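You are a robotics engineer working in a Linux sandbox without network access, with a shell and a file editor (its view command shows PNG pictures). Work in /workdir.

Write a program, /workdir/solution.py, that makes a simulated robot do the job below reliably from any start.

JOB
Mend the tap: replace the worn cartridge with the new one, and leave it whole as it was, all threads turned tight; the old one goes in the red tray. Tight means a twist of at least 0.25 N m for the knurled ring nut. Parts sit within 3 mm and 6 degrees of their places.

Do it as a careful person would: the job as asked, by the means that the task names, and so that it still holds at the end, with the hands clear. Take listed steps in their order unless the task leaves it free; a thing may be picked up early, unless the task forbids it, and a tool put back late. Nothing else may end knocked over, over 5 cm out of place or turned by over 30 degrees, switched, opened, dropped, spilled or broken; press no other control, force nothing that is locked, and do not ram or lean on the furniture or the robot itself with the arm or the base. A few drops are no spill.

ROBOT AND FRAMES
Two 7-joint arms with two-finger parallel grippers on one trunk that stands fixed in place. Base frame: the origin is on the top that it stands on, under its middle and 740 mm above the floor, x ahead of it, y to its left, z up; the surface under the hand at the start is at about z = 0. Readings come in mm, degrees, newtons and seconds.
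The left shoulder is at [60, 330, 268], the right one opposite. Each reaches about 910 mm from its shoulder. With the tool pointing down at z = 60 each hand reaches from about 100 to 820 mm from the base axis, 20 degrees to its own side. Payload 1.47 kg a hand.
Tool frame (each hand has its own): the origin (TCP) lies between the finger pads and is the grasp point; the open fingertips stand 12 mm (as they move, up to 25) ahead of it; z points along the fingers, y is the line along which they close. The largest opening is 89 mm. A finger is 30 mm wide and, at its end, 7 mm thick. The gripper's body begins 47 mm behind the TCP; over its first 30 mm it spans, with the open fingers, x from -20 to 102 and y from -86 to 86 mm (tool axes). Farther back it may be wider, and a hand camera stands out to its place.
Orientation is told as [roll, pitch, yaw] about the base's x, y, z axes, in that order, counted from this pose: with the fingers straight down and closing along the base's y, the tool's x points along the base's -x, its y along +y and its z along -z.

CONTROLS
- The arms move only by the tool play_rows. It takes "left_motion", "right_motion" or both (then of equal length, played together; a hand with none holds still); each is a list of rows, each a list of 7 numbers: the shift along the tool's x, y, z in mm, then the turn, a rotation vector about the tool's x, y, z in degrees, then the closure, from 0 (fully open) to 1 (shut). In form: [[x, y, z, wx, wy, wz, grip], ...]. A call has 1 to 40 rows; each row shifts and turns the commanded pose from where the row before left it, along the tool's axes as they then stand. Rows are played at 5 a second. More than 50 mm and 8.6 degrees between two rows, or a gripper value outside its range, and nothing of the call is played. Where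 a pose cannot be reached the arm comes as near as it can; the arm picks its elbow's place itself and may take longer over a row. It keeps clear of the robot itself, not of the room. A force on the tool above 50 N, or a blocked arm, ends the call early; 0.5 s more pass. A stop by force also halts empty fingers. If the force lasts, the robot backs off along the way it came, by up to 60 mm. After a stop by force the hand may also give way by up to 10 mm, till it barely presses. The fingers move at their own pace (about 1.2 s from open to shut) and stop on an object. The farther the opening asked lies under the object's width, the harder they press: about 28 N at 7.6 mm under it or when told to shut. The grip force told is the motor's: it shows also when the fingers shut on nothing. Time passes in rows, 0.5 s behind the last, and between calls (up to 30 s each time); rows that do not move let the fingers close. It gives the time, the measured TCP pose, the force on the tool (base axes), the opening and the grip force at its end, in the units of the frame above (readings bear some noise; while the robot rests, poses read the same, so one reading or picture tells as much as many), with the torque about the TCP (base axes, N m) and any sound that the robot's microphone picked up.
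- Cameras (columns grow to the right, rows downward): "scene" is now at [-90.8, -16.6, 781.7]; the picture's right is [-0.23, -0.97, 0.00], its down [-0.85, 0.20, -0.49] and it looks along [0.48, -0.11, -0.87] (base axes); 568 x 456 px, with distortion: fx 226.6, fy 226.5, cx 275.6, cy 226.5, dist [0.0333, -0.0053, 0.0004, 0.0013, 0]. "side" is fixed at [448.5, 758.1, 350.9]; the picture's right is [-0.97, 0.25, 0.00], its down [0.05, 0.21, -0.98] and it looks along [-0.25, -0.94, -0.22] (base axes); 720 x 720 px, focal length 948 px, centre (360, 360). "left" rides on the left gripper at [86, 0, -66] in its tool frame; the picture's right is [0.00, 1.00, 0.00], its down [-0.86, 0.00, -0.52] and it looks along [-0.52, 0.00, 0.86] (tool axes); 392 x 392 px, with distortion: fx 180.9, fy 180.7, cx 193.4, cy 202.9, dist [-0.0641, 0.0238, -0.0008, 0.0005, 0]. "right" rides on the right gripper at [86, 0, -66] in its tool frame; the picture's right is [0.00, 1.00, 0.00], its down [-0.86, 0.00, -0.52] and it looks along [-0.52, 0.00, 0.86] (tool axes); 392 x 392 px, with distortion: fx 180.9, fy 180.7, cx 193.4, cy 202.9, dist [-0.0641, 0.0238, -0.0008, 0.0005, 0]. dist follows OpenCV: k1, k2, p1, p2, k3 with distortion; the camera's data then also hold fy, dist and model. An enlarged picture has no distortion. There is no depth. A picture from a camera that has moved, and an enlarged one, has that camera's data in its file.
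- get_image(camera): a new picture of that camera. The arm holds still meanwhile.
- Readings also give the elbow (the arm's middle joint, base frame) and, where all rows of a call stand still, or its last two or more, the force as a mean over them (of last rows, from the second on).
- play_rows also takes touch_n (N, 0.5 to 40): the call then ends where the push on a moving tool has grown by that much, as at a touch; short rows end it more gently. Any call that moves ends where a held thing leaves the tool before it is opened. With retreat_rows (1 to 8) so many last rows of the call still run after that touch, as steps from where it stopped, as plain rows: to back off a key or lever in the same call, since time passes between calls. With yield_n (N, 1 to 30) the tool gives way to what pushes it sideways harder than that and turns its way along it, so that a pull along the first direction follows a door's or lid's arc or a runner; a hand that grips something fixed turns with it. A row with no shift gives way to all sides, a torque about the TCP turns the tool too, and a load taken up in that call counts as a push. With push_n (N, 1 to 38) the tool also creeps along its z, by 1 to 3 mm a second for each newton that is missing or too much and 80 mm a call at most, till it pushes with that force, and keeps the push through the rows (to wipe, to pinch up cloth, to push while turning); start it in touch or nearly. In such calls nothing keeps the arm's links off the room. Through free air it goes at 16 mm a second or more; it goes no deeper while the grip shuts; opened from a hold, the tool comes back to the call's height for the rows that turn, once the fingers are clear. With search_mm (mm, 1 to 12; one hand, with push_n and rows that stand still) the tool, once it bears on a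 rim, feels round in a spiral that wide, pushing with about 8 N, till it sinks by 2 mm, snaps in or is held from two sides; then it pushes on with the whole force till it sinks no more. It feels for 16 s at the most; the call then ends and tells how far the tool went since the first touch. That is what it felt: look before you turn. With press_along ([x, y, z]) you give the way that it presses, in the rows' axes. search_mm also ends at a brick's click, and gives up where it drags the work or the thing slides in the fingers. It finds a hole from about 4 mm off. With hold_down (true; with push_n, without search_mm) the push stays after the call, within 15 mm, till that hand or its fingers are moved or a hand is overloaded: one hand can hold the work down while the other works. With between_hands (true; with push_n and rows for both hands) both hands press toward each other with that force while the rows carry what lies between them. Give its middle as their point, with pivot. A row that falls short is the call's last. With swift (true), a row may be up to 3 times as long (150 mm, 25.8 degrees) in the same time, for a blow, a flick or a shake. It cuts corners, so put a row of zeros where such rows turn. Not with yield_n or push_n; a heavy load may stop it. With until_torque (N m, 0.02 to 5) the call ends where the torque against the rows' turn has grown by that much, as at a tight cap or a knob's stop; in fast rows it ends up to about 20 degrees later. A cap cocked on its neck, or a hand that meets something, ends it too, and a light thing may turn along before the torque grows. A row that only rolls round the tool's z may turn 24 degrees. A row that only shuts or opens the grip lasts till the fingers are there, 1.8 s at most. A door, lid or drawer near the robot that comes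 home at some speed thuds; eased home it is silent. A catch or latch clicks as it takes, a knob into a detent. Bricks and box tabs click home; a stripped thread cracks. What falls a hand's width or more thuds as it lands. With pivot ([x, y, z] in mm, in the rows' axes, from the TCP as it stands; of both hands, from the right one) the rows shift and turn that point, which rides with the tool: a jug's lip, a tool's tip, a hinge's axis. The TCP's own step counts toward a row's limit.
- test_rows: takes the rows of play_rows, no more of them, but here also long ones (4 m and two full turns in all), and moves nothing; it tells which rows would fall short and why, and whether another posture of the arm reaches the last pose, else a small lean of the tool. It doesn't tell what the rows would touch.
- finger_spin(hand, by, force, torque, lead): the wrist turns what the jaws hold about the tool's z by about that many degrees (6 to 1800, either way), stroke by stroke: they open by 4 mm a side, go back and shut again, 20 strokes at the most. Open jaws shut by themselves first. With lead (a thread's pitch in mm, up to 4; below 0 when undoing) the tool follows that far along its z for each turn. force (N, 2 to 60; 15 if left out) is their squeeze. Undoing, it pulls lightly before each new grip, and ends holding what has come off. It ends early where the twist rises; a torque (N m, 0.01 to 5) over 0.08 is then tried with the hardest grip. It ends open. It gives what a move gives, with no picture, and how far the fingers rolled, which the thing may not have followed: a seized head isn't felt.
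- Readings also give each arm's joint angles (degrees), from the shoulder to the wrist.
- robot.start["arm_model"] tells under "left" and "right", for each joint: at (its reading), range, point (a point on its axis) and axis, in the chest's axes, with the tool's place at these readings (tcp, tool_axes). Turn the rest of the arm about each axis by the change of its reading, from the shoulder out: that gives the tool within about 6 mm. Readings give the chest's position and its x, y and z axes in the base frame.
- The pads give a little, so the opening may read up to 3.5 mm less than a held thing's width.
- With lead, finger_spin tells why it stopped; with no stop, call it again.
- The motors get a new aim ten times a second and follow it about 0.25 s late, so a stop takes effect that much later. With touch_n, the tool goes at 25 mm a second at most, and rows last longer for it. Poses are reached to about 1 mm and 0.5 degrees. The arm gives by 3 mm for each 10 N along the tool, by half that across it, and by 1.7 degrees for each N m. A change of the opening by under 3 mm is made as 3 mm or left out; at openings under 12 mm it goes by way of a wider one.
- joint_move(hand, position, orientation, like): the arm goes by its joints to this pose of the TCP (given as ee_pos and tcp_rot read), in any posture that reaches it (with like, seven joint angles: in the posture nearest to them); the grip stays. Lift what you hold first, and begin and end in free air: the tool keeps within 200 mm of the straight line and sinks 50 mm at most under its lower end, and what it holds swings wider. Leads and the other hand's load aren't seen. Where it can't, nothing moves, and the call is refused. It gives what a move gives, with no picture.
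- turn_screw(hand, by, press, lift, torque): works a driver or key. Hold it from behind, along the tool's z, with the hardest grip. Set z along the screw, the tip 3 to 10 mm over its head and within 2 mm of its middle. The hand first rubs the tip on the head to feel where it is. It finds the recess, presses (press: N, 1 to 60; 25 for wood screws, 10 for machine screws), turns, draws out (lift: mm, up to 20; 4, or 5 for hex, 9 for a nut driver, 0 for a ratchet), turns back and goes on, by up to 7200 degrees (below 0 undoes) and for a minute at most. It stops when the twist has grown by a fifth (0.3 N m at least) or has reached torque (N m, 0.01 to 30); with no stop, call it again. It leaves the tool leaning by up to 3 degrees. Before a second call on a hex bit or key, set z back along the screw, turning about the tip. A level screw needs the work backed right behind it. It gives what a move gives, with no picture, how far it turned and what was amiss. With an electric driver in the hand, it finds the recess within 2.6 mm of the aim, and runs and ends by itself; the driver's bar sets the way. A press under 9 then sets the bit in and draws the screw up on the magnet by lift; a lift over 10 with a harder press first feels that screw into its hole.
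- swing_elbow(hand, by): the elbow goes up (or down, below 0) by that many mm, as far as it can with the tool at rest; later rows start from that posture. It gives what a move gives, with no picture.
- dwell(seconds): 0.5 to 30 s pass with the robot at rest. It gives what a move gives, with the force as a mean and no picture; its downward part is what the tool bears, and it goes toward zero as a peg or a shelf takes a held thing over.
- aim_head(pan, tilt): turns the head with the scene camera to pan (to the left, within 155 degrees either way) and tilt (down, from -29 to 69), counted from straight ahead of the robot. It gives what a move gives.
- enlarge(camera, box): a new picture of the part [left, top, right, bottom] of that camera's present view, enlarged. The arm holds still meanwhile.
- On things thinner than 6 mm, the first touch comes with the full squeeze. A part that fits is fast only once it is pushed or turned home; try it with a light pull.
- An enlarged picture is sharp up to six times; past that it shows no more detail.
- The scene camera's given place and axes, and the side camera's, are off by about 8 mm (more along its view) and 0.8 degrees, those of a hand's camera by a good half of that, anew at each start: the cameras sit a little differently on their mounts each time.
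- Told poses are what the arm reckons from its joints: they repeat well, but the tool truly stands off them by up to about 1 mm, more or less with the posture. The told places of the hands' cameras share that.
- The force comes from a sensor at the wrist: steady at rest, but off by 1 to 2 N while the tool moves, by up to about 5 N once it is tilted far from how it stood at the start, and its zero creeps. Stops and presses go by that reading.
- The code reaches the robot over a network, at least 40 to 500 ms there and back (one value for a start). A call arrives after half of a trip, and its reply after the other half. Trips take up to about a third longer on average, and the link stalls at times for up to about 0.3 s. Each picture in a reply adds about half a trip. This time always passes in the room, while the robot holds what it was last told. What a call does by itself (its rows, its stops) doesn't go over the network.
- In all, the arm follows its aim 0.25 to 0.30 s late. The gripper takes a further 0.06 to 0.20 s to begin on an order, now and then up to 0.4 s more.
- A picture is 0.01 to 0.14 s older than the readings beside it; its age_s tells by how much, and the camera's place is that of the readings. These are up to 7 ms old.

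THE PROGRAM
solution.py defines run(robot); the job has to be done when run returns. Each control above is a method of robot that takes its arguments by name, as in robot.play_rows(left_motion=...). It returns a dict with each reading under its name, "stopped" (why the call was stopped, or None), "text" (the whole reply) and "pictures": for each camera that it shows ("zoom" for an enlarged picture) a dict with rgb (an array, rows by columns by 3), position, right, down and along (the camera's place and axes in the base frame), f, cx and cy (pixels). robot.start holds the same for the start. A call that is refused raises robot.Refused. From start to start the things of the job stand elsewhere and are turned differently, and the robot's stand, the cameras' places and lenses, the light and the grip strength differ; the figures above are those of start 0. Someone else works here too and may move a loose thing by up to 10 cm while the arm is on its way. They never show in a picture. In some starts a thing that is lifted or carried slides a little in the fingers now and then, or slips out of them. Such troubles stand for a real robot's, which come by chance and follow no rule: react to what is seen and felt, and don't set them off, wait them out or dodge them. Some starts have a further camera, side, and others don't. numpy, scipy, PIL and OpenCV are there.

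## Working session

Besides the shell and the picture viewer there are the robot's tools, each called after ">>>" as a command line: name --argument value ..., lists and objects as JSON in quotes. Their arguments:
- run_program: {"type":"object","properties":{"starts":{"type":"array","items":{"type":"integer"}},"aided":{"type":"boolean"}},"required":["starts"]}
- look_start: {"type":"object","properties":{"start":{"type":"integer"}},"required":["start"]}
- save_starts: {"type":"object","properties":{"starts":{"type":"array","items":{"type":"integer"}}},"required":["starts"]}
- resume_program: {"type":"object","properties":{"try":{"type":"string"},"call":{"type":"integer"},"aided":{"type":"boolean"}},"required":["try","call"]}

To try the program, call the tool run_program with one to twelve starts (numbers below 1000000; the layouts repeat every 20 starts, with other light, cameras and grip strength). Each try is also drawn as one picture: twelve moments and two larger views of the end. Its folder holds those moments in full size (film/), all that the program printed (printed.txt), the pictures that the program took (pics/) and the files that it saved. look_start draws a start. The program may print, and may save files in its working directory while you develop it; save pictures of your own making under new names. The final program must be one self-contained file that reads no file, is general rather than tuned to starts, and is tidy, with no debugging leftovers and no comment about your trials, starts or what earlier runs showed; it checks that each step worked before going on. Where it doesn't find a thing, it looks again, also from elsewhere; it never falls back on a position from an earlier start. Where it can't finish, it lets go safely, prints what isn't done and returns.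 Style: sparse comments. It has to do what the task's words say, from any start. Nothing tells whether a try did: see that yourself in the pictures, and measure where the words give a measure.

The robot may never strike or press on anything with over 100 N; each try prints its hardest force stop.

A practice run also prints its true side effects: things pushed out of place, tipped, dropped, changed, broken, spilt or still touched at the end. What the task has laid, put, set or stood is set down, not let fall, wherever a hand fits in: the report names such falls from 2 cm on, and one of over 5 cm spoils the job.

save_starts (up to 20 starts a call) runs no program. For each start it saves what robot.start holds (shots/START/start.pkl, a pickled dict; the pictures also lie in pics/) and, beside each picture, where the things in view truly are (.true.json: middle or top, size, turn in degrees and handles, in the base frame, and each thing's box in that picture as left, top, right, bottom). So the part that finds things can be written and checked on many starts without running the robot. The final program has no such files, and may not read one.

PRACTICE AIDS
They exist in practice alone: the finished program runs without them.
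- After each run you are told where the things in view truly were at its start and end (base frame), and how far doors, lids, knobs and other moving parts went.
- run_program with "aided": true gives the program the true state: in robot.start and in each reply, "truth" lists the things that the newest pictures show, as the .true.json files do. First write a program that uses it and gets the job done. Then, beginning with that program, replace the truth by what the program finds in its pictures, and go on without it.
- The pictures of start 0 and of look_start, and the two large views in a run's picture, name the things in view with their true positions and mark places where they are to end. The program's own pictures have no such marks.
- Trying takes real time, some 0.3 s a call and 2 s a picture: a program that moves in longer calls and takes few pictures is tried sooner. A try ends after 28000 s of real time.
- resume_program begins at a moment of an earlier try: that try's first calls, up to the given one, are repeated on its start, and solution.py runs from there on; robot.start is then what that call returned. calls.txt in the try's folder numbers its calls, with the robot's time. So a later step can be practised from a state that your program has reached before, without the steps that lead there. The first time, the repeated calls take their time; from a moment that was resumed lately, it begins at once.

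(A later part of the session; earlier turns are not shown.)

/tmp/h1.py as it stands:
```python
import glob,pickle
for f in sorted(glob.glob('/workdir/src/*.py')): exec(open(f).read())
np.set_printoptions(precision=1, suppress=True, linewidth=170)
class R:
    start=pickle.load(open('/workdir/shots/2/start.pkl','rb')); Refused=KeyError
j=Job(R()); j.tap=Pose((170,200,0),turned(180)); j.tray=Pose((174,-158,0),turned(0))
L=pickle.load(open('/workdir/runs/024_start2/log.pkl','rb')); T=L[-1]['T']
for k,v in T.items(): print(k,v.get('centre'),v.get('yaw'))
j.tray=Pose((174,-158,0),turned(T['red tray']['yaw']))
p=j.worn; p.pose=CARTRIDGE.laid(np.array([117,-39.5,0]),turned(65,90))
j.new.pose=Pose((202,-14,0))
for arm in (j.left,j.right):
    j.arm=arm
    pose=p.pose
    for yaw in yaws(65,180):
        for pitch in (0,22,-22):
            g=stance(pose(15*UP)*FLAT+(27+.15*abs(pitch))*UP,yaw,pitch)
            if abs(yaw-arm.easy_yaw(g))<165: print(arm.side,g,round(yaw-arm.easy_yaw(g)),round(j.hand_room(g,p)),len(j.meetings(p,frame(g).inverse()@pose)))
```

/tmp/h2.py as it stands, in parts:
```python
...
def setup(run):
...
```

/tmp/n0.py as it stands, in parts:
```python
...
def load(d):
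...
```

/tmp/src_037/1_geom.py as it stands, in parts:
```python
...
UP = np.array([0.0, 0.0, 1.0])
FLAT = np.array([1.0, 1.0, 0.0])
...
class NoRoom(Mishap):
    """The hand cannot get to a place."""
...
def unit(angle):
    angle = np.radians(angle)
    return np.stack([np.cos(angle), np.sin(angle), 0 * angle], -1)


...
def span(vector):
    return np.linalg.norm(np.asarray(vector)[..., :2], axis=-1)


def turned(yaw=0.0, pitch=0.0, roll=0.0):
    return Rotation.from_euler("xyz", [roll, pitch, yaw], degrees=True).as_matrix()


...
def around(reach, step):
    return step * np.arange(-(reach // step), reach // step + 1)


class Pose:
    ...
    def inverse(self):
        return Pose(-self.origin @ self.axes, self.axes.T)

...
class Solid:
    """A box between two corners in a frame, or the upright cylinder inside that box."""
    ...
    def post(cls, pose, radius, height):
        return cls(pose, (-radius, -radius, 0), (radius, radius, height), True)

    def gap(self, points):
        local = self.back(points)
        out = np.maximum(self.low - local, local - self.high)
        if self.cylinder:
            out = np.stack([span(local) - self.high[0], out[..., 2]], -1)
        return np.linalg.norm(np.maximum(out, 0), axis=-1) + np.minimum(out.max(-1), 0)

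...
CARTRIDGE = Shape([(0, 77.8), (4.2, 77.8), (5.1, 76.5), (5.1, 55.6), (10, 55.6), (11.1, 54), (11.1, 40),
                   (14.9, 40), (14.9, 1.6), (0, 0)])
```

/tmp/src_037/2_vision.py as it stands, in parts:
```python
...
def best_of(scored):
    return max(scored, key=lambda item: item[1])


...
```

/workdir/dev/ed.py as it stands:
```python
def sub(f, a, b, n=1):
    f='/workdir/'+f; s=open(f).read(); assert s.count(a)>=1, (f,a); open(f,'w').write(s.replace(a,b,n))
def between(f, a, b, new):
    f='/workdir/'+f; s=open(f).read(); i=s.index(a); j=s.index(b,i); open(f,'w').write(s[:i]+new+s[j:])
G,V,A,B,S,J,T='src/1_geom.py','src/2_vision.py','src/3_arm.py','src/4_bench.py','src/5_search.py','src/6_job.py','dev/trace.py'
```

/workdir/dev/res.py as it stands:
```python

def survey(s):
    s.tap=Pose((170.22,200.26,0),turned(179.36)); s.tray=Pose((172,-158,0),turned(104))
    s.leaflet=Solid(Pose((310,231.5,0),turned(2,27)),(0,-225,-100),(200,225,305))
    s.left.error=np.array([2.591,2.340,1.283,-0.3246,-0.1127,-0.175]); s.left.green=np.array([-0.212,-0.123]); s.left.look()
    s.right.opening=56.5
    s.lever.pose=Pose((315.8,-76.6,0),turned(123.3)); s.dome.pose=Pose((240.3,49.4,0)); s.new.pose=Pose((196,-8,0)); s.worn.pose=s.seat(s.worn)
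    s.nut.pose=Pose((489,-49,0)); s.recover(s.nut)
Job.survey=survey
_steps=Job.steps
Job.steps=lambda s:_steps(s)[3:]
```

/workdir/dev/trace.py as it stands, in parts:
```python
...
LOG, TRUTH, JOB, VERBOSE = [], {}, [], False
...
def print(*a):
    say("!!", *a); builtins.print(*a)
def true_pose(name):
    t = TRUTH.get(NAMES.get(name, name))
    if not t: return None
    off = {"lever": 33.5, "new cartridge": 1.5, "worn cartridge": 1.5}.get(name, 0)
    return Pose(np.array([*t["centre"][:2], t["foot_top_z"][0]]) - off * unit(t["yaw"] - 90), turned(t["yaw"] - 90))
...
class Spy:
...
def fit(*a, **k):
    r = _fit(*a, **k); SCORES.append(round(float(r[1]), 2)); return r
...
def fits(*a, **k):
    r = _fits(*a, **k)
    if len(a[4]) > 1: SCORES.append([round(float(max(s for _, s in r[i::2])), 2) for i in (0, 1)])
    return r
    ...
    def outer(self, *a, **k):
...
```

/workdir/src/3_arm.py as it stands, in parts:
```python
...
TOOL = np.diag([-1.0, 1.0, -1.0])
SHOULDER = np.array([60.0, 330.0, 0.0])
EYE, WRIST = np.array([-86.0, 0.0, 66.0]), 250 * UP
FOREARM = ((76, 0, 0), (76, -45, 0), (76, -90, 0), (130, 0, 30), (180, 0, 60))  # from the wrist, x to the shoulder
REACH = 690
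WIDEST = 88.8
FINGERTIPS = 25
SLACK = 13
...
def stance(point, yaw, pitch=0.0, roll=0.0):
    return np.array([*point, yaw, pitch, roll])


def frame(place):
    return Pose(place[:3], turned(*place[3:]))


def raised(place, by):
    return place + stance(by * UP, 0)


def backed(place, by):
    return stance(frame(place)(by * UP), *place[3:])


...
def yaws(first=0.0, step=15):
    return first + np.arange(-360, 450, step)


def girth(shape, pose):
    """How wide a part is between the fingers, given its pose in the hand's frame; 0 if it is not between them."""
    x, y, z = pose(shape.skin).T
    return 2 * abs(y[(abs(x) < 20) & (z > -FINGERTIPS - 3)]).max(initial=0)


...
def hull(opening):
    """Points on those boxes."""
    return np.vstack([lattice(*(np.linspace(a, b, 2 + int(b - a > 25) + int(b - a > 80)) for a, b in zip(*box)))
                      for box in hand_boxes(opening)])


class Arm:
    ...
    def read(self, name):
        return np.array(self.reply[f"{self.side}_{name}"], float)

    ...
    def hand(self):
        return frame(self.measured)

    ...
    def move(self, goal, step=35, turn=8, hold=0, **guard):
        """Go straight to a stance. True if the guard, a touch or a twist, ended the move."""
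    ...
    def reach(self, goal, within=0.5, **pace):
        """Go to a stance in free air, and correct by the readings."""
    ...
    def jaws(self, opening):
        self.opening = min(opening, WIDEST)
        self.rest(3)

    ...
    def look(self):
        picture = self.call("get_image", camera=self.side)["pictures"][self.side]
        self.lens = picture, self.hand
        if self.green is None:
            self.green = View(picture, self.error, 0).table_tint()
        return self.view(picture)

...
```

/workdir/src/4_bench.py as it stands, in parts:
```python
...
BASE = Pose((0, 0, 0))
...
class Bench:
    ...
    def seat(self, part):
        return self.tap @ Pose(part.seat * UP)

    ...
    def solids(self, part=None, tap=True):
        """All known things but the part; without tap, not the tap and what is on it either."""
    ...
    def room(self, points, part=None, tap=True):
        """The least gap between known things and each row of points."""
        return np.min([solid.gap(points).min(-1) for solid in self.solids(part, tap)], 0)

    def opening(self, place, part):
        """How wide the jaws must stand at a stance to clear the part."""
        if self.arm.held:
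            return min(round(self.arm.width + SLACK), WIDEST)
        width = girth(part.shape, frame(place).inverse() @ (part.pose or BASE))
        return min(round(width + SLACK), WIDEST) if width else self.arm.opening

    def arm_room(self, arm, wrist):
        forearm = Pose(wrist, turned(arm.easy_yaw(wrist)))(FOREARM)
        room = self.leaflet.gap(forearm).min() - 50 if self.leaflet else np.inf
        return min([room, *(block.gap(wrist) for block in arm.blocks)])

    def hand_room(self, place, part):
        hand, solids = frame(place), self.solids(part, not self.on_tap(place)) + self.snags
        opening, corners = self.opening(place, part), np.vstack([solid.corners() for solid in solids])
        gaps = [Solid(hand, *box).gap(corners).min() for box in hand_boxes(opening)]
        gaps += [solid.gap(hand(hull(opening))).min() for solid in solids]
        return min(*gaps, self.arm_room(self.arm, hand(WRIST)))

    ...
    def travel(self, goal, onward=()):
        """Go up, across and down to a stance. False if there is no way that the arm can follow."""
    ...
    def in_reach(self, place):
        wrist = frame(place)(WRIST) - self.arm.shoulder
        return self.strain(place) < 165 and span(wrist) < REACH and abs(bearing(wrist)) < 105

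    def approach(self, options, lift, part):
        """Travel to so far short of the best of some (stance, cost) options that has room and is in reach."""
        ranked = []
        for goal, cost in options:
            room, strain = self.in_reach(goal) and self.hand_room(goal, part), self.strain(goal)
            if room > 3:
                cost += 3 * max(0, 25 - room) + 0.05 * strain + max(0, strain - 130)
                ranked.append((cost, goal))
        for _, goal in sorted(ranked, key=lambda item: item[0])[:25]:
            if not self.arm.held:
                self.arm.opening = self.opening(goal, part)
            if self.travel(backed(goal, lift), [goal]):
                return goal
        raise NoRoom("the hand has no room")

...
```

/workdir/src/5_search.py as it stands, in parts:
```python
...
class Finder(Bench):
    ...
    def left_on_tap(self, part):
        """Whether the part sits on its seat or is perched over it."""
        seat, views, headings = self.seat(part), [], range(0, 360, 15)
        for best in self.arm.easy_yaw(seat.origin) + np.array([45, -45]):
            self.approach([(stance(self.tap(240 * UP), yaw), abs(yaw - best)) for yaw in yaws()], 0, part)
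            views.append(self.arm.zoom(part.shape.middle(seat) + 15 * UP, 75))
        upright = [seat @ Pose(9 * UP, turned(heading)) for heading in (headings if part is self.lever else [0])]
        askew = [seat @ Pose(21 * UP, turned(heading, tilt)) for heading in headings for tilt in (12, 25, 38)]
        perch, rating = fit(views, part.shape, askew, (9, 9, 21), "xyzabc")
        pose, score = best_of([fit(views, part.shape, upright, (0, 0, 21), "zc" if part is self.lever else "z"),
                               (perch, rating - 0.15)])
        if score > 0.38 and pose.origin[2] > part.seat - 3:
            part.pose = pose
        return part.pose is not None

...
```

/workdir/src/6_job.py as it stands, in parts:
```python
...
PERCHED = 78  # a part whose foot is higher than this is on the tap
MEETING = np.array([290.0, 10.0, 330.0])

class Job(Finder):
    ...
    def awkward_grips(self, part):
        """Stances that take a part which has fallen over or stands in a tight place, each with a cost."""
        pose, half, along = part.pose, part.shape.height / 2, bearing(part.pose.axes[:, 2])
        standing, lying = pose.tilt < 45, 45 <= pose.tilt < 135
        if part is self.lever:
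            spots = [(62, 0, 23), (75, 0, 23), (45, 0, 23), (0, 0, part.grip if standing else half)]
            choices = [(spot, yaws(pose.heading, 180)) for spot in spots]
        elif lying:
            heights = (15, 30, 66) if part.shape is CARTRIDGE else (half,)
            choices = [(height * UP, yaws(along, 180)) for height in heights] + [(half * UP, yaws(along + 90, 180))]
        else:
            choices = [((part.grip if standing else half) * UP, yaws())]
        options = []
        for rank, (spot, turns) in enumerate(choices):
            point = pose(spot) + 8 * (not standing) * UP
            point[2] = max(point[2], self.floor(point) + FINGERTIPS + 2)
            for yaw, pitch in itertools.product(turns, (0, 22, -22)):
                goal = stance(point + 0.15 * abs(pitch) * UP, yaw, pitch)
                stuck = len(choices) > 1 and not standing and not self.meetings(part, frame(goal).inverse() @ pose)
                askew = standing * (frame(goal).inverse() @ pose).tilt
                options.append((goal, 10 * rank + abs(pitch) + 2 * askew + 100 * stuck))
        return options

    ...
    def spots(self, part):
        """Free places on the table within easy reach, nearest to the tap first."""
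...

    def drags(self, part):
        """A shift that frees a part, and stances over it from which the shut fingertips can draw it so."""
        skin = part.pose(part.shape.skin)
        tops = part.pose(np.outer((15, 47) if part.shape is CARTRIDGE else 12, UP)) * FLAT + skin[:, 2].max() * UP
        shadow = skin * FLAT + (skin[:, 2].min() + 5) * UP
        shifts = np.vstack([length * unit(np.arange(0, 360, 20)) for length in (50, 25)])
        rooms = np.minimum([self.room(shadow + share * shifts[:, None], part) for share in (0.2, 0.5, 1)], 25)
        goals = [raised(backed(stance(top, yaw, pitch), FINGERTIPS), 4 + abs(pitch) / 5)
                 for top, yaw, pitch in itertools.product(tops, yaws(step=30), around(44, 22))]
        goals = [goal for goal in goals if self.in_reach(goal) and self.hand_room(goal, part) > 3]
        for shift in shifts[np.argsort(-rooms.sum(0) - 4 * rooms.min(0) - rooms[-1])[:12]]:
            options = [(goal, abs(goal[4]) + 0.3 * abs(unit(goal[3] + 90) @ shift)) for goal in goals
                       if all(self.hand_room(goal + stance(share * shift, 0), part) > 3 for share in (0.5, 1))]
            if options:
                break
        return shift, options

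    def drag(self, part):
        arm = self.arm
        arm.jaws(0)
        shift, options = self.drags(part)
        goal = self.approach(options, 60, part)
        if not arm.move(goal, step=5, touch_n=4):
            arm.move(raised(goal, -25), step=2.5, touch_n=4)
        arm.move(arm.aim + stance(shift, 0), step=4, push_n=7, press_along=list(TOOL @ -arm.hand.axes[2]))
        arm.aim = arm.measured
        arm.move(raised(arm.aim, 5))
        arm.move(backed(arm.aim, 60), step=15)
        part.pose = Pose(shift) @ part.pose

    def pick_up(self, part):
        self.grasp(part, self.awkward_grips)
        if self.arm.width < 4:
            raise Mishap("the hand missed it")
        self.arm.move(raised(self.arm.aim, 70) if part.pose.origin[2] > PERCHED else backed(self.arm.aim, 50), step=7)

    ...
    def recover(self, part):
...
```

```bash
cd /workdir; cat > /tmp/e7.py <<'E'
exec(open('/workdir/dev/ed.py').read())
between(S,"        perch, rating = fit(views","        return part.pose is not None",'''        found = fits(views, part.shape, upright, (0, 0, 21), ["zc" if part is self.lever else "z"])
        found += [(pose, score - 0.16) for pose, score in fits(views, part.shape, askew, (9, 9, 21), ["xyzabc"])]
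        part.pose = best_of([(None, 0.42), *(item for item in found if item[0].origin[2] > part.seat - 3)])[0]
''')
sub(A,"REACH = 690","REACH = (160, 690)")
sub(B,"span(wrist) < REACH and","REACH[0] < span(wrist) < REACH[1] and")
sub(J,"itertools.product(turns, (0, 22, -22))","itertools.product(turns, LEANS)")
sub(J,"yaws(step=30), around(44, 22))","yaws(step=30), LEANS)")
sub(J,"""MEETING = ""","""LEANS = (0, 22, -22, 40)  # a pitch above 0 lifts the camera
MEETING = """)
sub(J,"""            choices = [(spot, yaws(pose.heading, 180)) for spot in spots]
""","""            choices = [(spot, yaws(pose.heading, 180)) for spot in spots]
            if not lying:
                choices += [(spots[-1], yaws(pose.heading + turn, 180)) for turn in (-40, 40)]
""")
sub(J,"""        for shift in shifts[np.argsort(-rooms.sum(0) - 4 * rooms.min(0) - rooms[-1])[:12]]:
""","""        merits = rooms.sum(0) + 4 * rooms.min(0) + rooms[-1] - 0.2 * span(part.pose.origin + shifts - MEETING)
        for shift in shifts[np.argsort(-merits)[:12]]:
""")
E
python3 /tmp/e7.py; cat > /tmp/m6.py <<'E'
exec(open('/tmp/h2.py').read())
L=setup('041_start132'); p=j.lever; p.pose=Pose((58.1,191.7,0),turned(57))
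for arm in (j.left,j.right):
    j.arm=arm; arm.opening=0
    for name,opts in (('grip',j.awkward_grips(p)),('drag',j.drags(p)[1])):
        rows=[(c,round(j.hand_room(g,p)),g,round(span(frame(g)(WRIST)-arm.shoulder)),frame(g)(WRIST)) for g,c in opts if j.in_reach(g)]
        rows=sorted([r for r in rows if r[1]>3],key=lambda r:r[0]); print(arm.side,name,len(rows), j.drags(p)[0] if name=='drag' else '')
        for r in rows[:9]: print('  ',round(r[0]),*r[1:])
E
python3 /tmp/m6.py | tail -42
```

```text
left grip 1 
   96 5 [ 58.1 191.7  30.3  57.  -22.    0. ] 223 [  7.1 113.2 262.1]
left drag 2 [  4.3 -24.6   0. ]
   25 5 [ 62.8 183.6  58.6 -60.   22.    0. ] 233 [109.6 102.5 290.4]
   28 13 [ 66.2 187.   58.6 -30.   22.    0. ] 209 [147.3 140.2 290.4]
right grip 2 
   30 5 [ 58.1 191.7  27.   57.    0.    0. ] 522 [ 58.1 191.7 277. ]
   96 5 [ 58.1 191.7  30.3  57.  -22.    0. ] 446 [  7.1 113.2 262.1]
right drag 3 [ -8.7 -49.2   0. ]
   5 7 [ 58.1 191.7  56.   60.    0.    0. ] 522 [ 58.1 191.7 306. ]
   10 6 [  58.1  191.7   56.  -240.     0.     0. ] 522 [ 58.1 191.7 306. ]
   15 22 [ 58.1 191.7  56.    0.    0.    0. ] 522 [ 58.1 191.7 306. ]
```

```bash
cd /workdir; cat >> /tmp/m6.py <<'E'
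j.arm=j.left; print('====', j.leaflet.pose.origin, j.leaflet.pose.heading, j.new.pose and j.new.pose.origin)
for yaw in (-30,0,30,150,180):
  for pitch in (22,40,-22):
    g=raised(backed(stance((58.1,191.7,27),yaw,pitch),25),4+abs(pitch)/5); h=frame(g); op=j.opening(g,p); S=j.solids(p)
    gaps=[round(s.gap(h(hull(op))).min()) for s in S]
    print(yaw,pitch,op,j.in_reach(g),round(j.hand_room(g,p)),round(j.arm_room(j.left,h(WRIST))),np.argmin(gaps),min(gaps),round(span(h(WRIST)-SHOULDER)))
E
python3 /tmp/m6.py | tail -16
```

```text
==== [286.5 110.9   0. ] 17.999999999999996 [190.2 -42.3   0. ]
-30 22 34 True 13 120 15 13 209
-30 40 88.8 True -12 70 16 -3 272
-30 -22 34 False -2 209 0 -2 126
0 22 34 True 14 111 0 14 171
0 40 82 True -3 56 0 -3 223
0 -22 34 False 14 239 0 14 174
30 22 34 False -3 131 0 -3 123
30 40 46 False -12 108 0 -12 159
30 -22 34 False 13 238 15 13 211
150 22 34 False -2 209 0 -2 126
150 40 45 False -10 212 0 -10 163
150 -22 34 True -16 120 14 -16 209
180 22 34 False 14 239 0 14 174
180 40 45 False 15 263 0 15 226
180 -22 34 True 14 111 0 14 171
```

```bash
cd /workdir; cat > /tmp/e8.py <<'E'
exec(open('/workdir/dev/ed.py').read())
between(B,"        width = girth(part.shape","    def arm_room",'''        if not part.pose or place[2] > part.pose(part.shape.skin)[:, 2].max() + FINGERTIPS:
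            return self.arm.opening
        return min(round(girth(part.shape, frame(place).inverse() @ part.pose) + SLACK), WIDEST)

''')
sub(A,"; 0 if it is not between them.",".")
between(J,"    def drags(self","    def pick_up",'''    def drags(self, part):
        """Shifts that free a part, each with stances over it from which the shut fingertips can draw it so."""
        skin = part.pose(part.shape.skin)
        tops = part.pose(np.outer((15, 47) if part.shape is CARTRIDGE else 12, UP)) * FLAT + skin[:, 2].max() * UP
        shadow = skin * FLAT + (skin[:, 2].min() + 5) * UP
        shifts = np.vstack([length * unit(np.arange(0, 360, 20)) for length in (50, 25)])
        rooms = np.minimum([self.room(shadow + share * shifts[:, None], part) for share in (0.2, 0.5, 1)], 25)
        merits = rooms.sum(0) + 4 * rooms.min(0) + rooms[-1] - 0.2 * span(part.pose.origin + shifts - MEETING)
        goals = [raised(backed(stance(top, yaw, pitch), FINGERTIPS), 4 + abs(pitch) / 5)
                 for top, yaw, pitch in itertools.product(tops, yaws(), LEANS)]
        goals = [goal for goal in goals if self.in_reach(goal) and self.hand_room(goal, part) > 3]
        for shift in shifts[np.argsort(-merits)[:12]]:
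            yield shift, [(goal, abs(goal[4]) + 0.3 * abs(unit(goal[3] + 90) @ shift)) for goal in goals
                          if all(self.hand_room(goal + stance(share * shift, 0), part) > 3 for share in (0.5, 1))]

    def drag(self, part):
        arm = self.arm
        arm.jaws(0)
        for shift, options in self.drags(part):
            with contextlib.suppress(NoRoom):
                goal = self.approach(options, 60, part, then=shift)
                break
        else:
            raise NoRoom("it cannot be drawn out")
        if not arm.move(goal, step=5, touch_n=4):
            arm.move(raised(goal, -25), step=2.5, touch_n=4)
        arm.move(arm.aim + stance(shift, 0), step=4, push_n=7, press_along=list(TOOL @ -arm.hand.axes[2]))
        arm.aim = arm.measured
        arm.move(raised(arm.aim, 5))
        arm.move(backed(arm.aim, 60), step=15)
        part.pose = Pose(shift) @ part.pose

''')
sub(B,"def approach(self, options, lift, part):","def approach(self, options, lift, part, then=0 * UP):")
sub(B,"""        \"\"\"Travel to so far short of the best of some (stance, cost) options that has room and is in reach.\"\"\"
""","""        \"\"\"Travel to so far short of the best of some (stance, cost) options that has room and is in reach.

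        then: a shift that the arm must be able to make from that stance.
        \"\"\"
""")
sub(B,"self.travel(backed(goal, lift), [goal])","self.travel(backed(goal, lift), [goal, goal + stance(then, 0)])")
E
python3 /tmp/e8.py; grep -n "press_along" src/6_job.py; cat > /tmp/m6.py <<'E'
exec(open('/tmp/h2.py').read())
import time
L=setup('041_start132'); p=j.lever; p.pose=Pose((58.1,191.7,0),turned(57))
for arm in (j.left,j.right):
    j.arm=arm; arm.opening=0; t=time.time()
    for shift,opts in j.drags(p):
        print(arm.side,shift,len(opts),[(round(g[3]),round(g[4])) for g,c in sorted(opts,key=lambda o:o[1])[:8]])
    print(time.time()-t)
E
python3 /tmp/m6.py | tail -26
```

```text
433:        arm.move(arm.aim + stance(shift, 0), step=4, push_n=7, press_along=list(TOOL @ -arm.hand.axes[2]))
left [ -8.7 -49.2   0. ] 1 [(0, 22)]
left [  8.7 -49.2   0. ] 0 []
left [-25.  -43.3   0. ] 3 [(0, 22), (-15, 22), (15, 40)]
left [  4.3 -24.6   0. ] 7 [(-60, 22), (-45, 22), (-30, 22), (-15, 22), (0, 22), (180, -22), (15, 40)]
left [ 12.5 -21.7   0. ] 6 [(-45, 22), (-30, 22), (-15, 22), (0, 22), (180, -22), (15, 40)]
left [ -4.3 -24.6   0. ] 7 [(-60, 22), (-45, 22), (-30, 22), (0, 22), (180, -22), (-15, 22), (15, 40)]
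left [ 19.2 -16.1   0. ] 6 [(-45, 22), (-30, 22), (-60, 22), (0, 22), (180, -22), (15, 40)]
left [47.  17.1  0. ] 7 [(0, 22), (180, -22), (-15, 22), (165, -22), (-30, 22), (15, 40), (0, 40)]
left [23.5 -8.6  0. ] 7 [(-30, 22), (0, 22), (180, -22), (-45, 22), (-60, 22), (0, 40), (15, 40)]
left [-38.3 -32.1   0. ] 7 [(0, 22), (180, -22), (-15, 22), (-30, 22), (-60, 22), (-45, 22), (15, 40)]
left [-12.5 -21.7   0. ] 7 [(0, 22), (-60, 22), (180, -22), (-15, 22), (-45, 22), (-30, 22), (15, 40)]
left [25.  0.  0.] 8 [(0, 22), (180, -22), (-15, 22), (165, -22), (-30, 22), (-45, 22), (0, 40), (15, 40)]
0.4945797920227051
right [ -8.7 -49.2   0. ] 20 [(75, 0), (60, 0), (-240, 0), (-165, 0), (15, 0), (0, 0), (-15, 0), (-165, 22)]
right [  8.7 -49.2   0. ] 15 [(-240, 0), (75, 0), (60, 0), (-15, 0), (0, 0), (-165, 0), (15, 0), (-210, 22)]
right [-25.  -43.3   0. ] 28 [(60, 0), (75, 0), (-150, 0), (30, 0), (-165, 0), (15, 0), (-180, 0), (0, 0)]
right [  4.3 -24.6   0. ] 32 [(-240, 0), (75, 0), (60, 0), (-30, 0), (-15, 0), (-150, 0), (30, 0), (-180, 0)]
right [ 12.5 -21.7   0. ] 31 [(-240, 0), (-30, 0), (-15, 0), (75, 0), (-180, 0), (0, 0), (60, 0), (-165, 0)]
right [ -4.3 -24.6   0. ] 34 [(75, 0), (60, 0), (-240, 0), (-150, 0), (30, 0), (-165, 0), (15, 0), (-210, 0)]
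right [ 19.2 -16.1   0. ] 31 [(-30, 0), (-195, 0), (-15, 0), (-180, 0), (0, 0), (-165, 0), (15, 0), (75, 0)]
right [47.  17.1  0. ] 24 [(15, 0), (-165, 0), (30, 0), (-150, 0), (-180, 0), (0, 0), (-165, 22), (-165, -22)]
right [23.5 -8.6  0. ] 31 [(-195, 0), (-15, 0), (-30, 0), (0, 0), (-180, 0), (-165, 0), (15, 0), (30, 0)]
right [-38.3 -32.1   0. ] 34 [(-150, 0), (30, 0), (60, 0), (15, 0), (-165, 0), (75, 0), (-180, 0), (0, 0)]
right [-12.5 -21.7   0. ] 34 [(60, 0), (75, 0), (-150, 0), (30, 0), (-165, 0), (15, 0), (-180, 0), (0, 0)]
right [25.  0.  0.] 32 [(-180, 0), (0, 0), (-165, 0), (-15, 0), (-195, 0), (15, 0), (30, 0), (-150, 0)]
2.0549864768981934
```

```bash
cd /workdir; cat > /tmp/e9.py <<'E'
exec(open('/workdir/dev/ed.py').read())
sub(J,"""        merits = rooms.sum(0) + 4 * rooms.min(0) + rooms[-1] - 0.2 * span(part.pose.origin + shifts - MEETING)
""","""        ahead = np.minimum(part.pose.origin[0] + shifts[:, 0], 170)
        merits = rooms.sum(0) + 4 * rooms.min(0) + rooms[-1] + 2 * ahead
""")
E
python3 /tmp/e9.py; cat > dev/mkres.py <<'E'
# mkres.py RUN CALL PART FIRST_STEP [only]: harness that resumes a try with the layout known
import sys,pickle,re,numpy as np
run,call,part,first=sys.argv[1],int(sys.argv[2]),sys.argv[3],int(sys.argv[4])
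L=pickle.load(open(f'/workdir/runs/{run}/log.pkl','rb')); r=[x for x in L if x['n']<=call and x['error'].any()][-1]; T=r['T']
txt=open(f'/workdir/runs/{run}/log.txt').read(); lf=[float(v) for v in re.findall(r'leaflet \[(.*?)\]',txt)[-1].split()]
out=f'''
def survey(s):
    s.tap=Pose({r['tap'][0].tolist()},turned({r['tap'][1]})); s.tray=Pose({T['red tray']['centre'][:2]+[0]},turned({T['red tray']['yaw']}))
    s.leaflet=Solid(Pose({lf},turned({T['leaflet']['yaw']+90},27)),(0,-225,-100),(200,225,305))
    s.left.error=np.array({r['error'].tolist()}); s.left.green=np.array({r['green'].tolist()}); s.left.look()
    TRUTH.update({T!r})
    for p in s.parts:
        p.pose=true_pose(p.name) or s.seat(p)
        if p.pose.origin[2]>70: p.pose=s.seat(p)
        else: p.pose=Pose(p.pose.origin*FLAT,p.pose.axes)
    s.recover(s.{part})
Job.survey=survey
_steps=Job.steps
Job.steps=lambda s:_steps(s)[{first}:{first+1 if len(sys.argv)>5 else 8}]
Job.check_scrap=lambda s:None
'''
open('/workdir/dev/res.py','w').write(out)
E
grep -n "search lever" runs/041_start132/log.txt | head -1 | cut -c1-50; sed -n '270,278p' runs/041_start132/calls.txt | tr '\n' ';'; python3 dev/mkres.py 041_start132 275 lever 0 only; ./mk dev/trace.py dev/res.py; python3 /tmp/m6.py | grep left | head -4
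```

```text
85:    search lever {'name': 'mixer lever', 'centr
270 547.3 s get_image;271 547.5 s enlarge;272 547.9 s test_rows;273 551.0 s play_rows;274 552.3 s swing_elbow;275 553.4 s play_rows;276 553.5 s enlarge;277 562.1 s test_rows;278 562.3 s test_rows;left [47.  17.1  0. ] 7 [(0, 22), (180, -22), (-15, 22), (165, -22), (-30, 22), (15, 40), (0, 40)]
left [  8.7 -49.2   0. ] 0 []
left [50.  0.  0.] 4 [(0, 22), (180, -22), (0, 40), (15, 40)]
left [ 12.5 -21.7   0. ] 6 [(-45, 22), (-30, 22), (-15, 22), (0, 22), (180, -22), (15, 40)]
```

>>> resume_program --try "041_start132" --call 275 --aided true

```text
start 132: the program ran to its end; ended at 980 s after 236 calls; force stops 0; side effects: none; picture: runs/042_start132/film.png
truly, at the start (base frame, mm): new cartridge middle [191.0, -41.0, 39.0], turned 149.0 degrees; chrome dome middle [170.0, 100.0, 122.0], turned -90.0 degrees; mixer lever middle [136.0, 100.0, 158.0], turned -90.0 degrees; worn cartridge middle [168.0, 100.0, 121.0], turned -90.0 degrees; scrap top [142.0, -165.0, 4.0], turned -109.0 degrees; leaflet middle [386.0, 137.0, 133.0], turned -72.0 degrees; red tray middle [142.0, -165.0, 13.0], turned -109.0 degrees
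truly, at the end (base frame, mm): new cartridge middle [191.0, -41.0, 39.0], turned 149.0 degrees; chrome dome middle [170.0, 100.0, 122.0], turned -90.0 degrees; mixer lever middle [72.0, 222.0, 14.0], turned 135.0 degrees; worn cartridge middle [169.0, 100.0, 121.0], turned -90.0 degrees; scrap top [142.0, -165.0, 4.0], turned -109.0 degrees; leaflet middle [386.0, 137.0, 133.0], turned -72.0 degrees
Stopped: it does not stand. Not done: take the lever off.
```

```bash
cd /workdir; W=230 ./lg $(ls runs | tail -1) 1 70 | grep -v "stow\|free_hands"
```

```text
    approach lever [232.  291.9 200.  120.    0.    0. ] strain -48 room 37 q [ 24.6 -68.2  -9.2 167.1  -8.9  81.  -37.6] 
      approach lever [167.4  20.1 200.   30.    0.    0. ] strain -79 room 36 q [ 68.8 -26.    2.2 146.6   1.2  59.5 -80.1] 
    identify lever at [ 67.4 193.3   0. ] [[0.73, 0.74]] -> 0.60 (array([ 58. , 191.1,  13.5]), 0, 0) err [-0.8 -0.8  0. ] 0.6deg [15s]
  search lever {'name': 'mixer lever', 'centre': [77.0, 220.0, 14.0], 'size': [42.0, 109.0, 27.0], 'yaw': 147.0, 'tilt': 0, 'foot_top_z': [0.0, 27.0]} [22s]
      approach RAISED NoRoom('the hand has no room') #15 t=571 at l [166.2  19.1 199.6  29.8   0.1   0.1] F=[0.1 0.2 0.5] w=60.9 []
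      approach RAISED NoRoom('the hand has no room') #31 t=558 at r [ 469.7 -404.9  330.4  -40.     0.1    0. ] F=[-0.3  0.3 -0.7] w=0.0 []
      approach lever [ 67.3 191.1  58.6 180.  -22.    0. ] strain 87 room 23 q [ 36.  -60.3  16.7 177.3  29.1  80.9  32.8] 
    drag lever #43 t=617 at l [137.8 208.6 100.7 180.1 -21.8   0. ] F=[-0.1  0.5  0.3] w=0.0 
  retrieve lever #43 t=617 at l [137.8 208.6 100.7 180.1 -21.8   0. ] F=[-0.1  0.5  0.3] w=0.0 [39s]
    approach lever [278.1 108.2 200.  240.    0.    0. ] strain 105 room 39 q [ 64.4 -31.3 -17.2 149.3 -10.1  61.3 114.3] 
      approach lever [199.7  36.5 200.   30.    0.    0. ] strain -85 room 49 q [ 79.  -27.6 -13.3 147.2  -7.1  60.  -79.4] 
        approach lever [227.7 292.7 200.  120.    0.    0. ] strain -47 room 43 q [ 26.4 -70.  -10.6 167.5 -10.2  82.3 -35.8] 
      identify lever at [ 54.5 192.7   0. ] [[0.72, 0.72]] -> 0.59 (array([ 54.7, 192.5,  13.5]), 0, 0) err [-0.  -1.1  0. ] 0.6deg [22s]
    identify lever at [ 99.7 209.7   0. ] [[0.72, 0.72]] -> 0.59 (array([ 54.7, 192.5,  13.5]), 0, 0) err [-0.  -1.1  0. ] 0.6deg [40s]
  search lever {'name': 'mixer lever', 'centre': [74.0, 221.0, 14.0], 'size': [42.0, 109.0, 27.0], 'yaw': 145.0, 'tilt': 0, 'foot_top_z': [0.0, 27.0]} [45s]
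      approach RAISED NoRoom('the hand has no room') #64 t=655 at l [227.8 292.2 199.7 120.   -0.1  -0.1] F=[-0.1  0.3  0.3] w=0.0 []
      approach RAISED NoRoom('the hand has no room') #79 t=622 at r [ 469.9 -404.9  330.2  -40.     0.1    0. ] F=[-0.2  0.8 -0.9] w=54.9 []
      approach lever [ 63.8 190.1  58.6 -15.   22.    0. ] strain -107 room 25 q [  68.8  -52.1  -13.2  175.3    5.7   71.6 -135.7] 
    drag lever #91 t=698 at l [132.1 201.3 102.9 -15.1  21.9   0.1] F=[0.  0.4 0.6] w=0.0 [16s]
  retrieve lever #91 t=698 at l [132.1 201.3 102.9 -15.1  21.9   0.1] F=[0.  0.4 0.6] w=0.0 [38s]
    approach lever [301.7 209.6 200.   90.    0.    0. ] strain -64 room 26 q [ 49.4 -42.4 -20.7 155.4 -15.1  66.  -49.9] 
      approach lever [269.8 311.8 200.  120.    0.    0. ] strain -55 room 26 q [ 15.6 -57.1  -9.  163.5  -8.   73.4 -47.1] 
        approach lever [251.2 194.8 200.   90.    0.    0. ] strain -55 room 72 q [ 35.3 -49.6   0.1 160.8  -0.2  68.9 -54.8] 
      identify lever at [ 51.2 194.8   0. ] [[0.72, 0.73]] -> 0.58 (array([ 51.4, 194.7,  13.5]), 0, 0) err [ 0.1 -0.9  0. ] 1.3deg [20s]
    identify lever at [ 96.5 211.8   0. ] [[0.72, 0.73]] -> 0.60 (array([ 51.2, 194.8,  13.5]), 0, 0) err [-0.2 -0.8  0. ] 1.3deg [35s]
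  search lever {'name': 'mixer lever', 'centre': [72.0, 222.0, 14.0], 'size': [42.0, 109.0, 27.0], 'yaw': 142.0, 'tilt': 0, 'foot_top_z': [0.0, 27.0]} [41s]
      approach RAISED NoRoom('the hand has no room') #111 t=729 at l [251.2 195.3 199.3  89.8  -0.2  -0.1] F=[-0.1  0.4  0.3] w=0.0 []
      approach RAISED NoRoom('the hand has no room') #115 t=703 at r [ 469.9 -404.9  330.2  -40.     0.1    0. ] F=[-0.3  0.5 -0.9] w=54.9 []
      approach lever [ 60.2 192.4  58.6 -15.   22.    0. ] strain -105 room 22 q [  71.5  -54.2  -16.4  176.1    3.2   72.3 -132.8] 
    drag lever #127 t=770 at l [128.4 204.1 102.9 -14.9  22.1   0.2] F=[-0.1  0.5  0.1] w=0.0 [16s]
  retrieve lever #127 t=770 at l [128.4 204.1 102.9 -14.9  22.1   0.2] F=[-0.1  0.5  0.1] w=0.0 [28s]
    approach lever [298.2 211.9 200.   90.    0.    0. ] strain -64 room 28 q [ 35.4 -41.2  -8.3 156.2  -5.9  65.  -58.5] 
      approach lever [267.9 313.4 200.  120.    0.    0. ] strain -55 room 27 q [ 17.9 -57.9 -11.3 163.6 -10.   74.3 -45.4] 
        approach lever [251.2 195.4 200.   90.    0.    0. ] strain -55 room 72 q [ 37.8 -49.9  -2.5 160.9  -1.9  68.8 -53.1] 
      identify lever at [ 51.2 195.4   0. ] [[0.73, 0.74]] -> 0.59 (array([ 51.2, 195.6,  13.5]), 0, 0) err [-0.2 -0.7  0. ] 0.8deg [18s]
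    identify lever at [ 94.7 213.4   0. ] [[0.73, 0.74]] -> 0.61 (array([ 51.2, 195.4,  13.5]), 0, 0) err [-0.3 -0.9  0. ] 0.9deg [31s]
  search lever {'name': 'mixer lever', 'centre': [73.0, 222.0, 14.0], 'size': [42.0, 109.0, 27.0], 'yaw': 140.0, 'tilt': 0, 'foot_top_z': [0.0, 27.0]} [37s]
      approach RAISED NoRoom('the hand has no room') #146 t=799 at l [251.3 195.6 199.6  90.    0.2  -0.1] F=[0.  0.4 0.2] w=0.0 []
      approach RAISED NoRoom('the hand has no room') #150 t=775 at r [ 469.9 -404.9  330.2  -40.     0.1    0. ] F=[-0.5  0.9 -1.2] w=54.9 []
      approach lever [ 60.2 193.   58.6 -15.   22.    0. ] strain -105 room 21 q [  62.4  -53.    -5.3  175.9   11.6   73.5 -140.2] 
    drag lever #162 t=839 at l [128.  205.  102.5 -15.   22.    0. ] F=[-0.3  0.3  0. ] w=0.0 [16s]
  retrieve lever #162 t=839 at l [128.  205.  102.5 -15.   22.    0. ] F=[-0.3  0.3  0. ] w=0.0 [27s]
    approach lever [298.2 212.5 200.   90.    0.    0. ] strain -64 room 28 q [ 43.3 -42.5 -15.4 156.3 -11.1  65.6 -53.7] 
      approach lever [267.5 314.8 200.  120.    0.    0. ] strain -56 room 27 q [ 18.5 -58.3 -12.  163.7 -10.6  74.4 -45.1] 
        approach lever [249.3 195.9 200.   90.    0.    0. ] strain -55 room 74 q [ 38.6 -50.   -2.9 161.   -2.2  69.2 -52.5] 
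      identify lever at [ 49.3 195.9   0. ] [[0.72, 0.74]] -> 0.59 (array([ 49.4, 195.8,  13.5]), 0, 0) err [-0.6 -0.9  0. ] 0.8deg [17s]
    identify lever at [ 94.3 214.8   0. ] [[0.72, 0.74]] -> 0.61 (array([ 49.3, 195.9,  13.5]), 0, 0) err [-0.8 -0.8  0. ] 0.8deg [29s]
  search lever {'name': 'mixer lever', 'centre': [72.0, 222.0, 14.0], 'size': [42.0, 109.0, 27.0], 'yaw': 139.0, 'tilt': 0, 'foot_top_z': [0.0, 27.0]} [35s]
      approach RAISED NoRoom('the hand has no room') #182 t=867 at l [249.3 195.2 199.2  90.    0.    0.3] F=[-0.1  0.2  0.5] w=0.0 []
      approach RAISED NoRoom('the hand has no room') #186 t=844 at r [ 469.9 -404.9  330.2  -40.     0.1    0. ] F=[-0.4  0.8 -0.8] w=54.9 []
```

```bash
cd /workdir; cat > /tmp/e10.py <<'E'
exec(open('/workdir/dev/ed.py').read())
between(B,"ROBOT = (","\n\n\nclass Part","""ROBOT = (*(Solid.post(Pose(SHOULDER * [1, side, 1]), *size) for side in (1, -1) for size in ((66, 14), (52, 340))),
         Solid.post(BASE, 54, 45), Solid(BASE, (-80, -28, 40), (80, 28, 110)),
         Solid(BASE, (-95, -25, 0), (15, 25, 800)))""")
E
python3 /tmp/e10.py; cat > /tmp/m6.py <<'E'
exec(open('/tmp/h2.py').read())
L=setup('041_start132'); p=j.lever; p.pose=Pose((58.1,191.7,0),turned(57))
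for arm in (j.left,j.right):
    j.arm=arm; arm.opening=0
    rows=[(c,round(j.hand_room(g,p)),g,round(span(frame(g)(WRIST)-arm.shoulder)),frame(g)(WRIST),j.opening(g,p)) for g,c in j.awkward_grips(p) if j.in_reach(g)]
    rows=sorted([r for r in rows if r[1]>-12],key=lambda r:r[0]); print(arm.side,len(rows))
    for r in rows[:12]: print('  ',round(r[0]),*r[1:])
E
python3 /tmp/m6.py | tail -26;  python3 - <<'E'
import pickle
from PIL import Image
L=pickle.load(open('/workdir/runs/042_start132/log.pkl','rb'))
print([(i,r['tag'][-22:],r['kind']) for i,r in enumerate(L)][:6])
ims=[Image.fromarray(r['pic']['rgb']).resize((500,500),Image.LANCZOS) for r in L[1:4]]
c=Image.new('RGB',(1500,500))
for k,im in enumerate(ims): c.paste(im,(500*k,0))
c.save('/tmp/v.png')
E
```

```text
left 10
   66 -1 [ 91.9 243.7  30.3 237.   22.    0. ] 166 [ 40.9 165.2 262.1] 32
   66 -1 [ 91.9 243.7  30.3  57.  -22.    0. ] 166 [ 40.9 165.2 262.1] 32
   86 1 [ 82.6 229.4  30.3 237.   22.    0. ] 181 [ 31.6 150.9 262.1] 32
   86 1 [ 82.6 229.4  30.3  57.  -22.    0. ] 181 [ 31.6 150.9 262.1] 32
   96 5 [ 58.1 191.7  30.3 237.   22.    0. ] 223 [  7.1 113.2 262.1] 55
   96 5 [ 58.1 191.7  30.3  57.  -22.    0. ] 223 [  7.1 113.2 262.1] 55
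   116 -10 [ 58.1 191.7  30.3  97.  -22.    0. ] 231 [ 69.5  98.7 262.1] 73
   120 -2 [ 91.9 243.7  33.  237.   40.    0. ] 228 [  4.3 108.9 224.5] 32
   130 -6 [ 98.9 254.6  33.  237.   40.    0. ] 216 [ 11.4 119.8 224.5] 32
   160 10 [ 58.1 191.7  33.   17.   40.    0. ] 177 [211.8 238.7 224.5] 55
right 21
   30 3 [  58.1  191.7   27.  -123.     0.     0. ] 522 [ 58.1 191.7 277. ] 55
   30 13 [ 58.1 191.7  27.   57.    0.    0. ] 522 [ 58.1 191.7 277. ] 55
   40 9 [  58.1  191.7   27.  -163.     0.     0. ] 522 [ 58.1 191.7 277. ] 55
   40 9 [ 58.1 191.7  27.   17.    0.    0. ] 522 [ 58.1 191.7 277. ] 55
   66 -1 [  91.9  243.7   30.3 -123.    22.     0. ] 496 [ 40.9 165.2 262.1] 32
   66 -1 [ 91.9 243.7  30.3  57.  -22.    0. ] 496 [ 40.9 165.2 262.1] 32
   76 -9 [  98.9  254.6   30.3 -123.    22.     0. ] 506 [ 47.9 176.1 262.1] 32
   76 -9 [ 98.9 254.6  30.3  57.  -22.    0. ] 506 [ 47.9 176.1 262.1] 32
   86 1 [  82.6  229.4   30.3 -123.    22.     0. ] 482 [ 31.6 150.9 262.1] 32
   86 1 [ 82.6 229.4  30.3  57.  -22.    0. ] 482 [ 31.6 150.9 262.1] 32
   96 5 [  58.1  191.7   30.3 -123.    22.     0. ] 446 [  7.1 113.2 262.1] 55
   96 5 [ 58.1 191.7  30.3  57.  -22.    0. ] 446 [  7.1 113.2 262.1] 55
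[(0, '', 'get_image'), (1, 'ver:lever/search:lever', 'get_image'), (2, '/search:lever/identify', 'enlarge'), (3, '/search:lever/identify', 'enlarge'), (4, 'ver:lever/search:lever', 'get_image'), (5, '/search:lever/identify', 'enlarge')]
```

View /tmp/v.png

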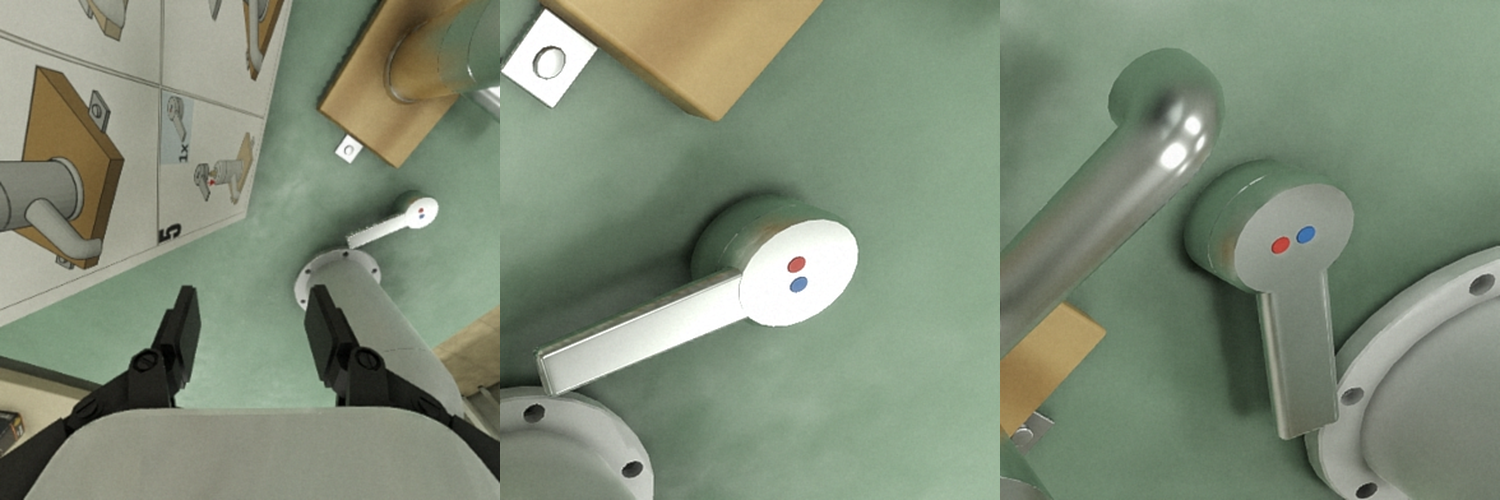

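```bash
cd /workdir; ./mk dev/trace.py dev/res.py
```

```text
(no output)
```

>>> resume_program --try "041_start132" --call 275 --aided true

```text
start 132: the program ran to its end; ended at 686 s after 135 calls; force stops 0; side effects: none; picture: runs/043_start132/film.png
truly, at the start (base frame, mm): new cartridge middle [191.0, -41.0, 39.0], turned 149.0 degrees; chrome dome middle [170.0, 100.0, 122.0], turned -90.0 degrees; mixer lever middle [136.0, 100.0, 158.0], turned -90.0 degrees; worn cartridge middle [168.0, 100.0, 121.0], turned -90.0 degrees; scrap top [142.0, -165.0, 4.0], turned -109.0 degrees; leaflet middle [386.0, 137.0, 133.0], turned -72.0 degrees; red tray middle [142.0, -165.0, 13.0], turned -109.0 degrees
truly, at the end (base frame, mm): new cartridge middle [191.0, -41.0, 39.0], turned 149.0 degrees; chrome dome middle [170.0, 100.0, 122.0], turned -90.0 degrees; mixer lever middle [76.0, 220.0, 14.0], turned 143.0 degrees; worn cartridge middle [169.0, 100.0, 121.0], turned -90.0 degrees; scrap top [142.0, -165.0, 4.0], turned -109.0 degrees; leaflet middle [386.0, 137.0, 133.0], turned -72.0 degrees
Stopped: the arm fell short. Not done: take the lever off.
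```

```bash
cd /workdir; W=200 ./lg $(ls runs | tail -1) 5 34 | grep -v "stow\|free_hands"
```

```text
    identify lever at [ 67.4 193.3   0. ] [[0.73, 0.74]] -> 0.61 (array([ 58. , 191.2,  13.5]), 0, 0) err [-0.7 -0.8  0. ] 0.7deg 
  search lever {'name': 'mixer lever', 'centre': [77.0, 220.0, 14.0], 'size': [42.0, 109.0, 27.0], 'yaw': 147.0, 'tilt': 0, 'foot_top_z': [0.0, 27.0]} [19s]
      approach RAISED NoRoom('the hand has no room') #26 t=571 at l [166.1  19.3 199.9  29.7   0.2   0.1] F=[0.1 0.1 0.4] w=60.9 []
      approach RAISED NoRoom('the hand has no room') #93 t=558 at r [ 469.7 -404.9  330.4  -40.     0.1    0. ] F=[-0.3  0.3 -0.7] w=0.0 []
      approach lever [ 67.4 191.2  58.6 180.  -22.    0. ] strain 87 room 24 q [ 36.2 -60.   16.8 177.2  29.3  81.1  32.7] 
    drag lever #105 t=627 at l [135.5 207.6 102.2 179.7 -21.9   0. ] F=[-0.1  0.5  0.4] w=0.0 [15s]
  retrieve lever #105 t=627 at l [135.5 207.6 102.2 179.7 -21.9   0. ] F=[-0.1  0.5  0.4] w=0.0 [92s]
    approach lever [278.2 108.3 200.  240.    0.    0. ] strain 105 room 39 q [ 72.8 -33.  -25.  149.1 -15.1  62.2 118.5] 
      approach lever [200.  37. 200.  30.   0.   0.] strain -86 room 49 q [ 91.  -29.6 -24.4 147.  -13.6  61.  -74. ] 
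        approach lever [228.4 292.5 200.  120.    0.    0. ] strain -47 room 58 q [ 38.1 -72.7 -19.6 166.9 -18.8  84.9 -26.4] 
      identify lever at [ 55.2 192.5   0. ] [[0.73, 0.74]] -> 0.61 (array([ 55.4, 192.4,  13.5]), 0, 0) err [-0.5 -0.8  0. ] 0.8deg [19s]
    identify lever at [100.  210.2   0. ] [[0.73, 0.74]] -> 0.61 (array([ 55.4, 192.4,  13.5]), 0, 0) err [-0.5 -0.8  0. ] 0.8deg [36s]
  search lever {'name': 'mixer lever', 'centre': [76.0, 220.0, 14.0], 'size': [42.0, 109.0, 27.0], 'yaw': 143.0, 'tilt': 0, 'foot_top_z': [0.0, 27.0]} [41s]
   #131 play_rows ["left hand out of reach, approached as far as the arm can: row 1 (row 1: the arm would meet the robot's body; short by 5.0 mm and 0.0 degrees)"]
   #132 play_rows ["left hand out of reach, approached as far as the arm can: row 1 (row 1: the arm would meet the robot's body; short by 32.0 mm and 0.0 degrees)"]
   #133 play_rows ["left hand out of reach, approached as far as the arm can: row 1 (row 1: the arm would meet the robot's body; short by 32.0 mm and 0.0 degrees)"]
      approach RAISED Mishap('the arm fell short') #133 t=683 at l [ 93.2 201.9 174.   13.7  40.2   0.3] F=[-0.1  0.6  0.7] w=54.3 []
!! Stopped: the arm fell short. Not done: take the lever off.
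```

```bash
cd /workdir; cp -r src /tmp/src_044; ./mk dev/trace.py; cat > sm <<'E'
#!/bin/sh
# sm prefix: troubles in a batch
for d in runs/$1*; do n=$(grep -c "" $d/log.txt); echo "== $d $n"; grep "^!!\|leant\|EXC\|fall short as\|out of reach" $d/log.txt | grep -v test_rows | cut -c1-150 | head -${2:-8}; done
E
chmod +x sm
```

```text
(no output)
```

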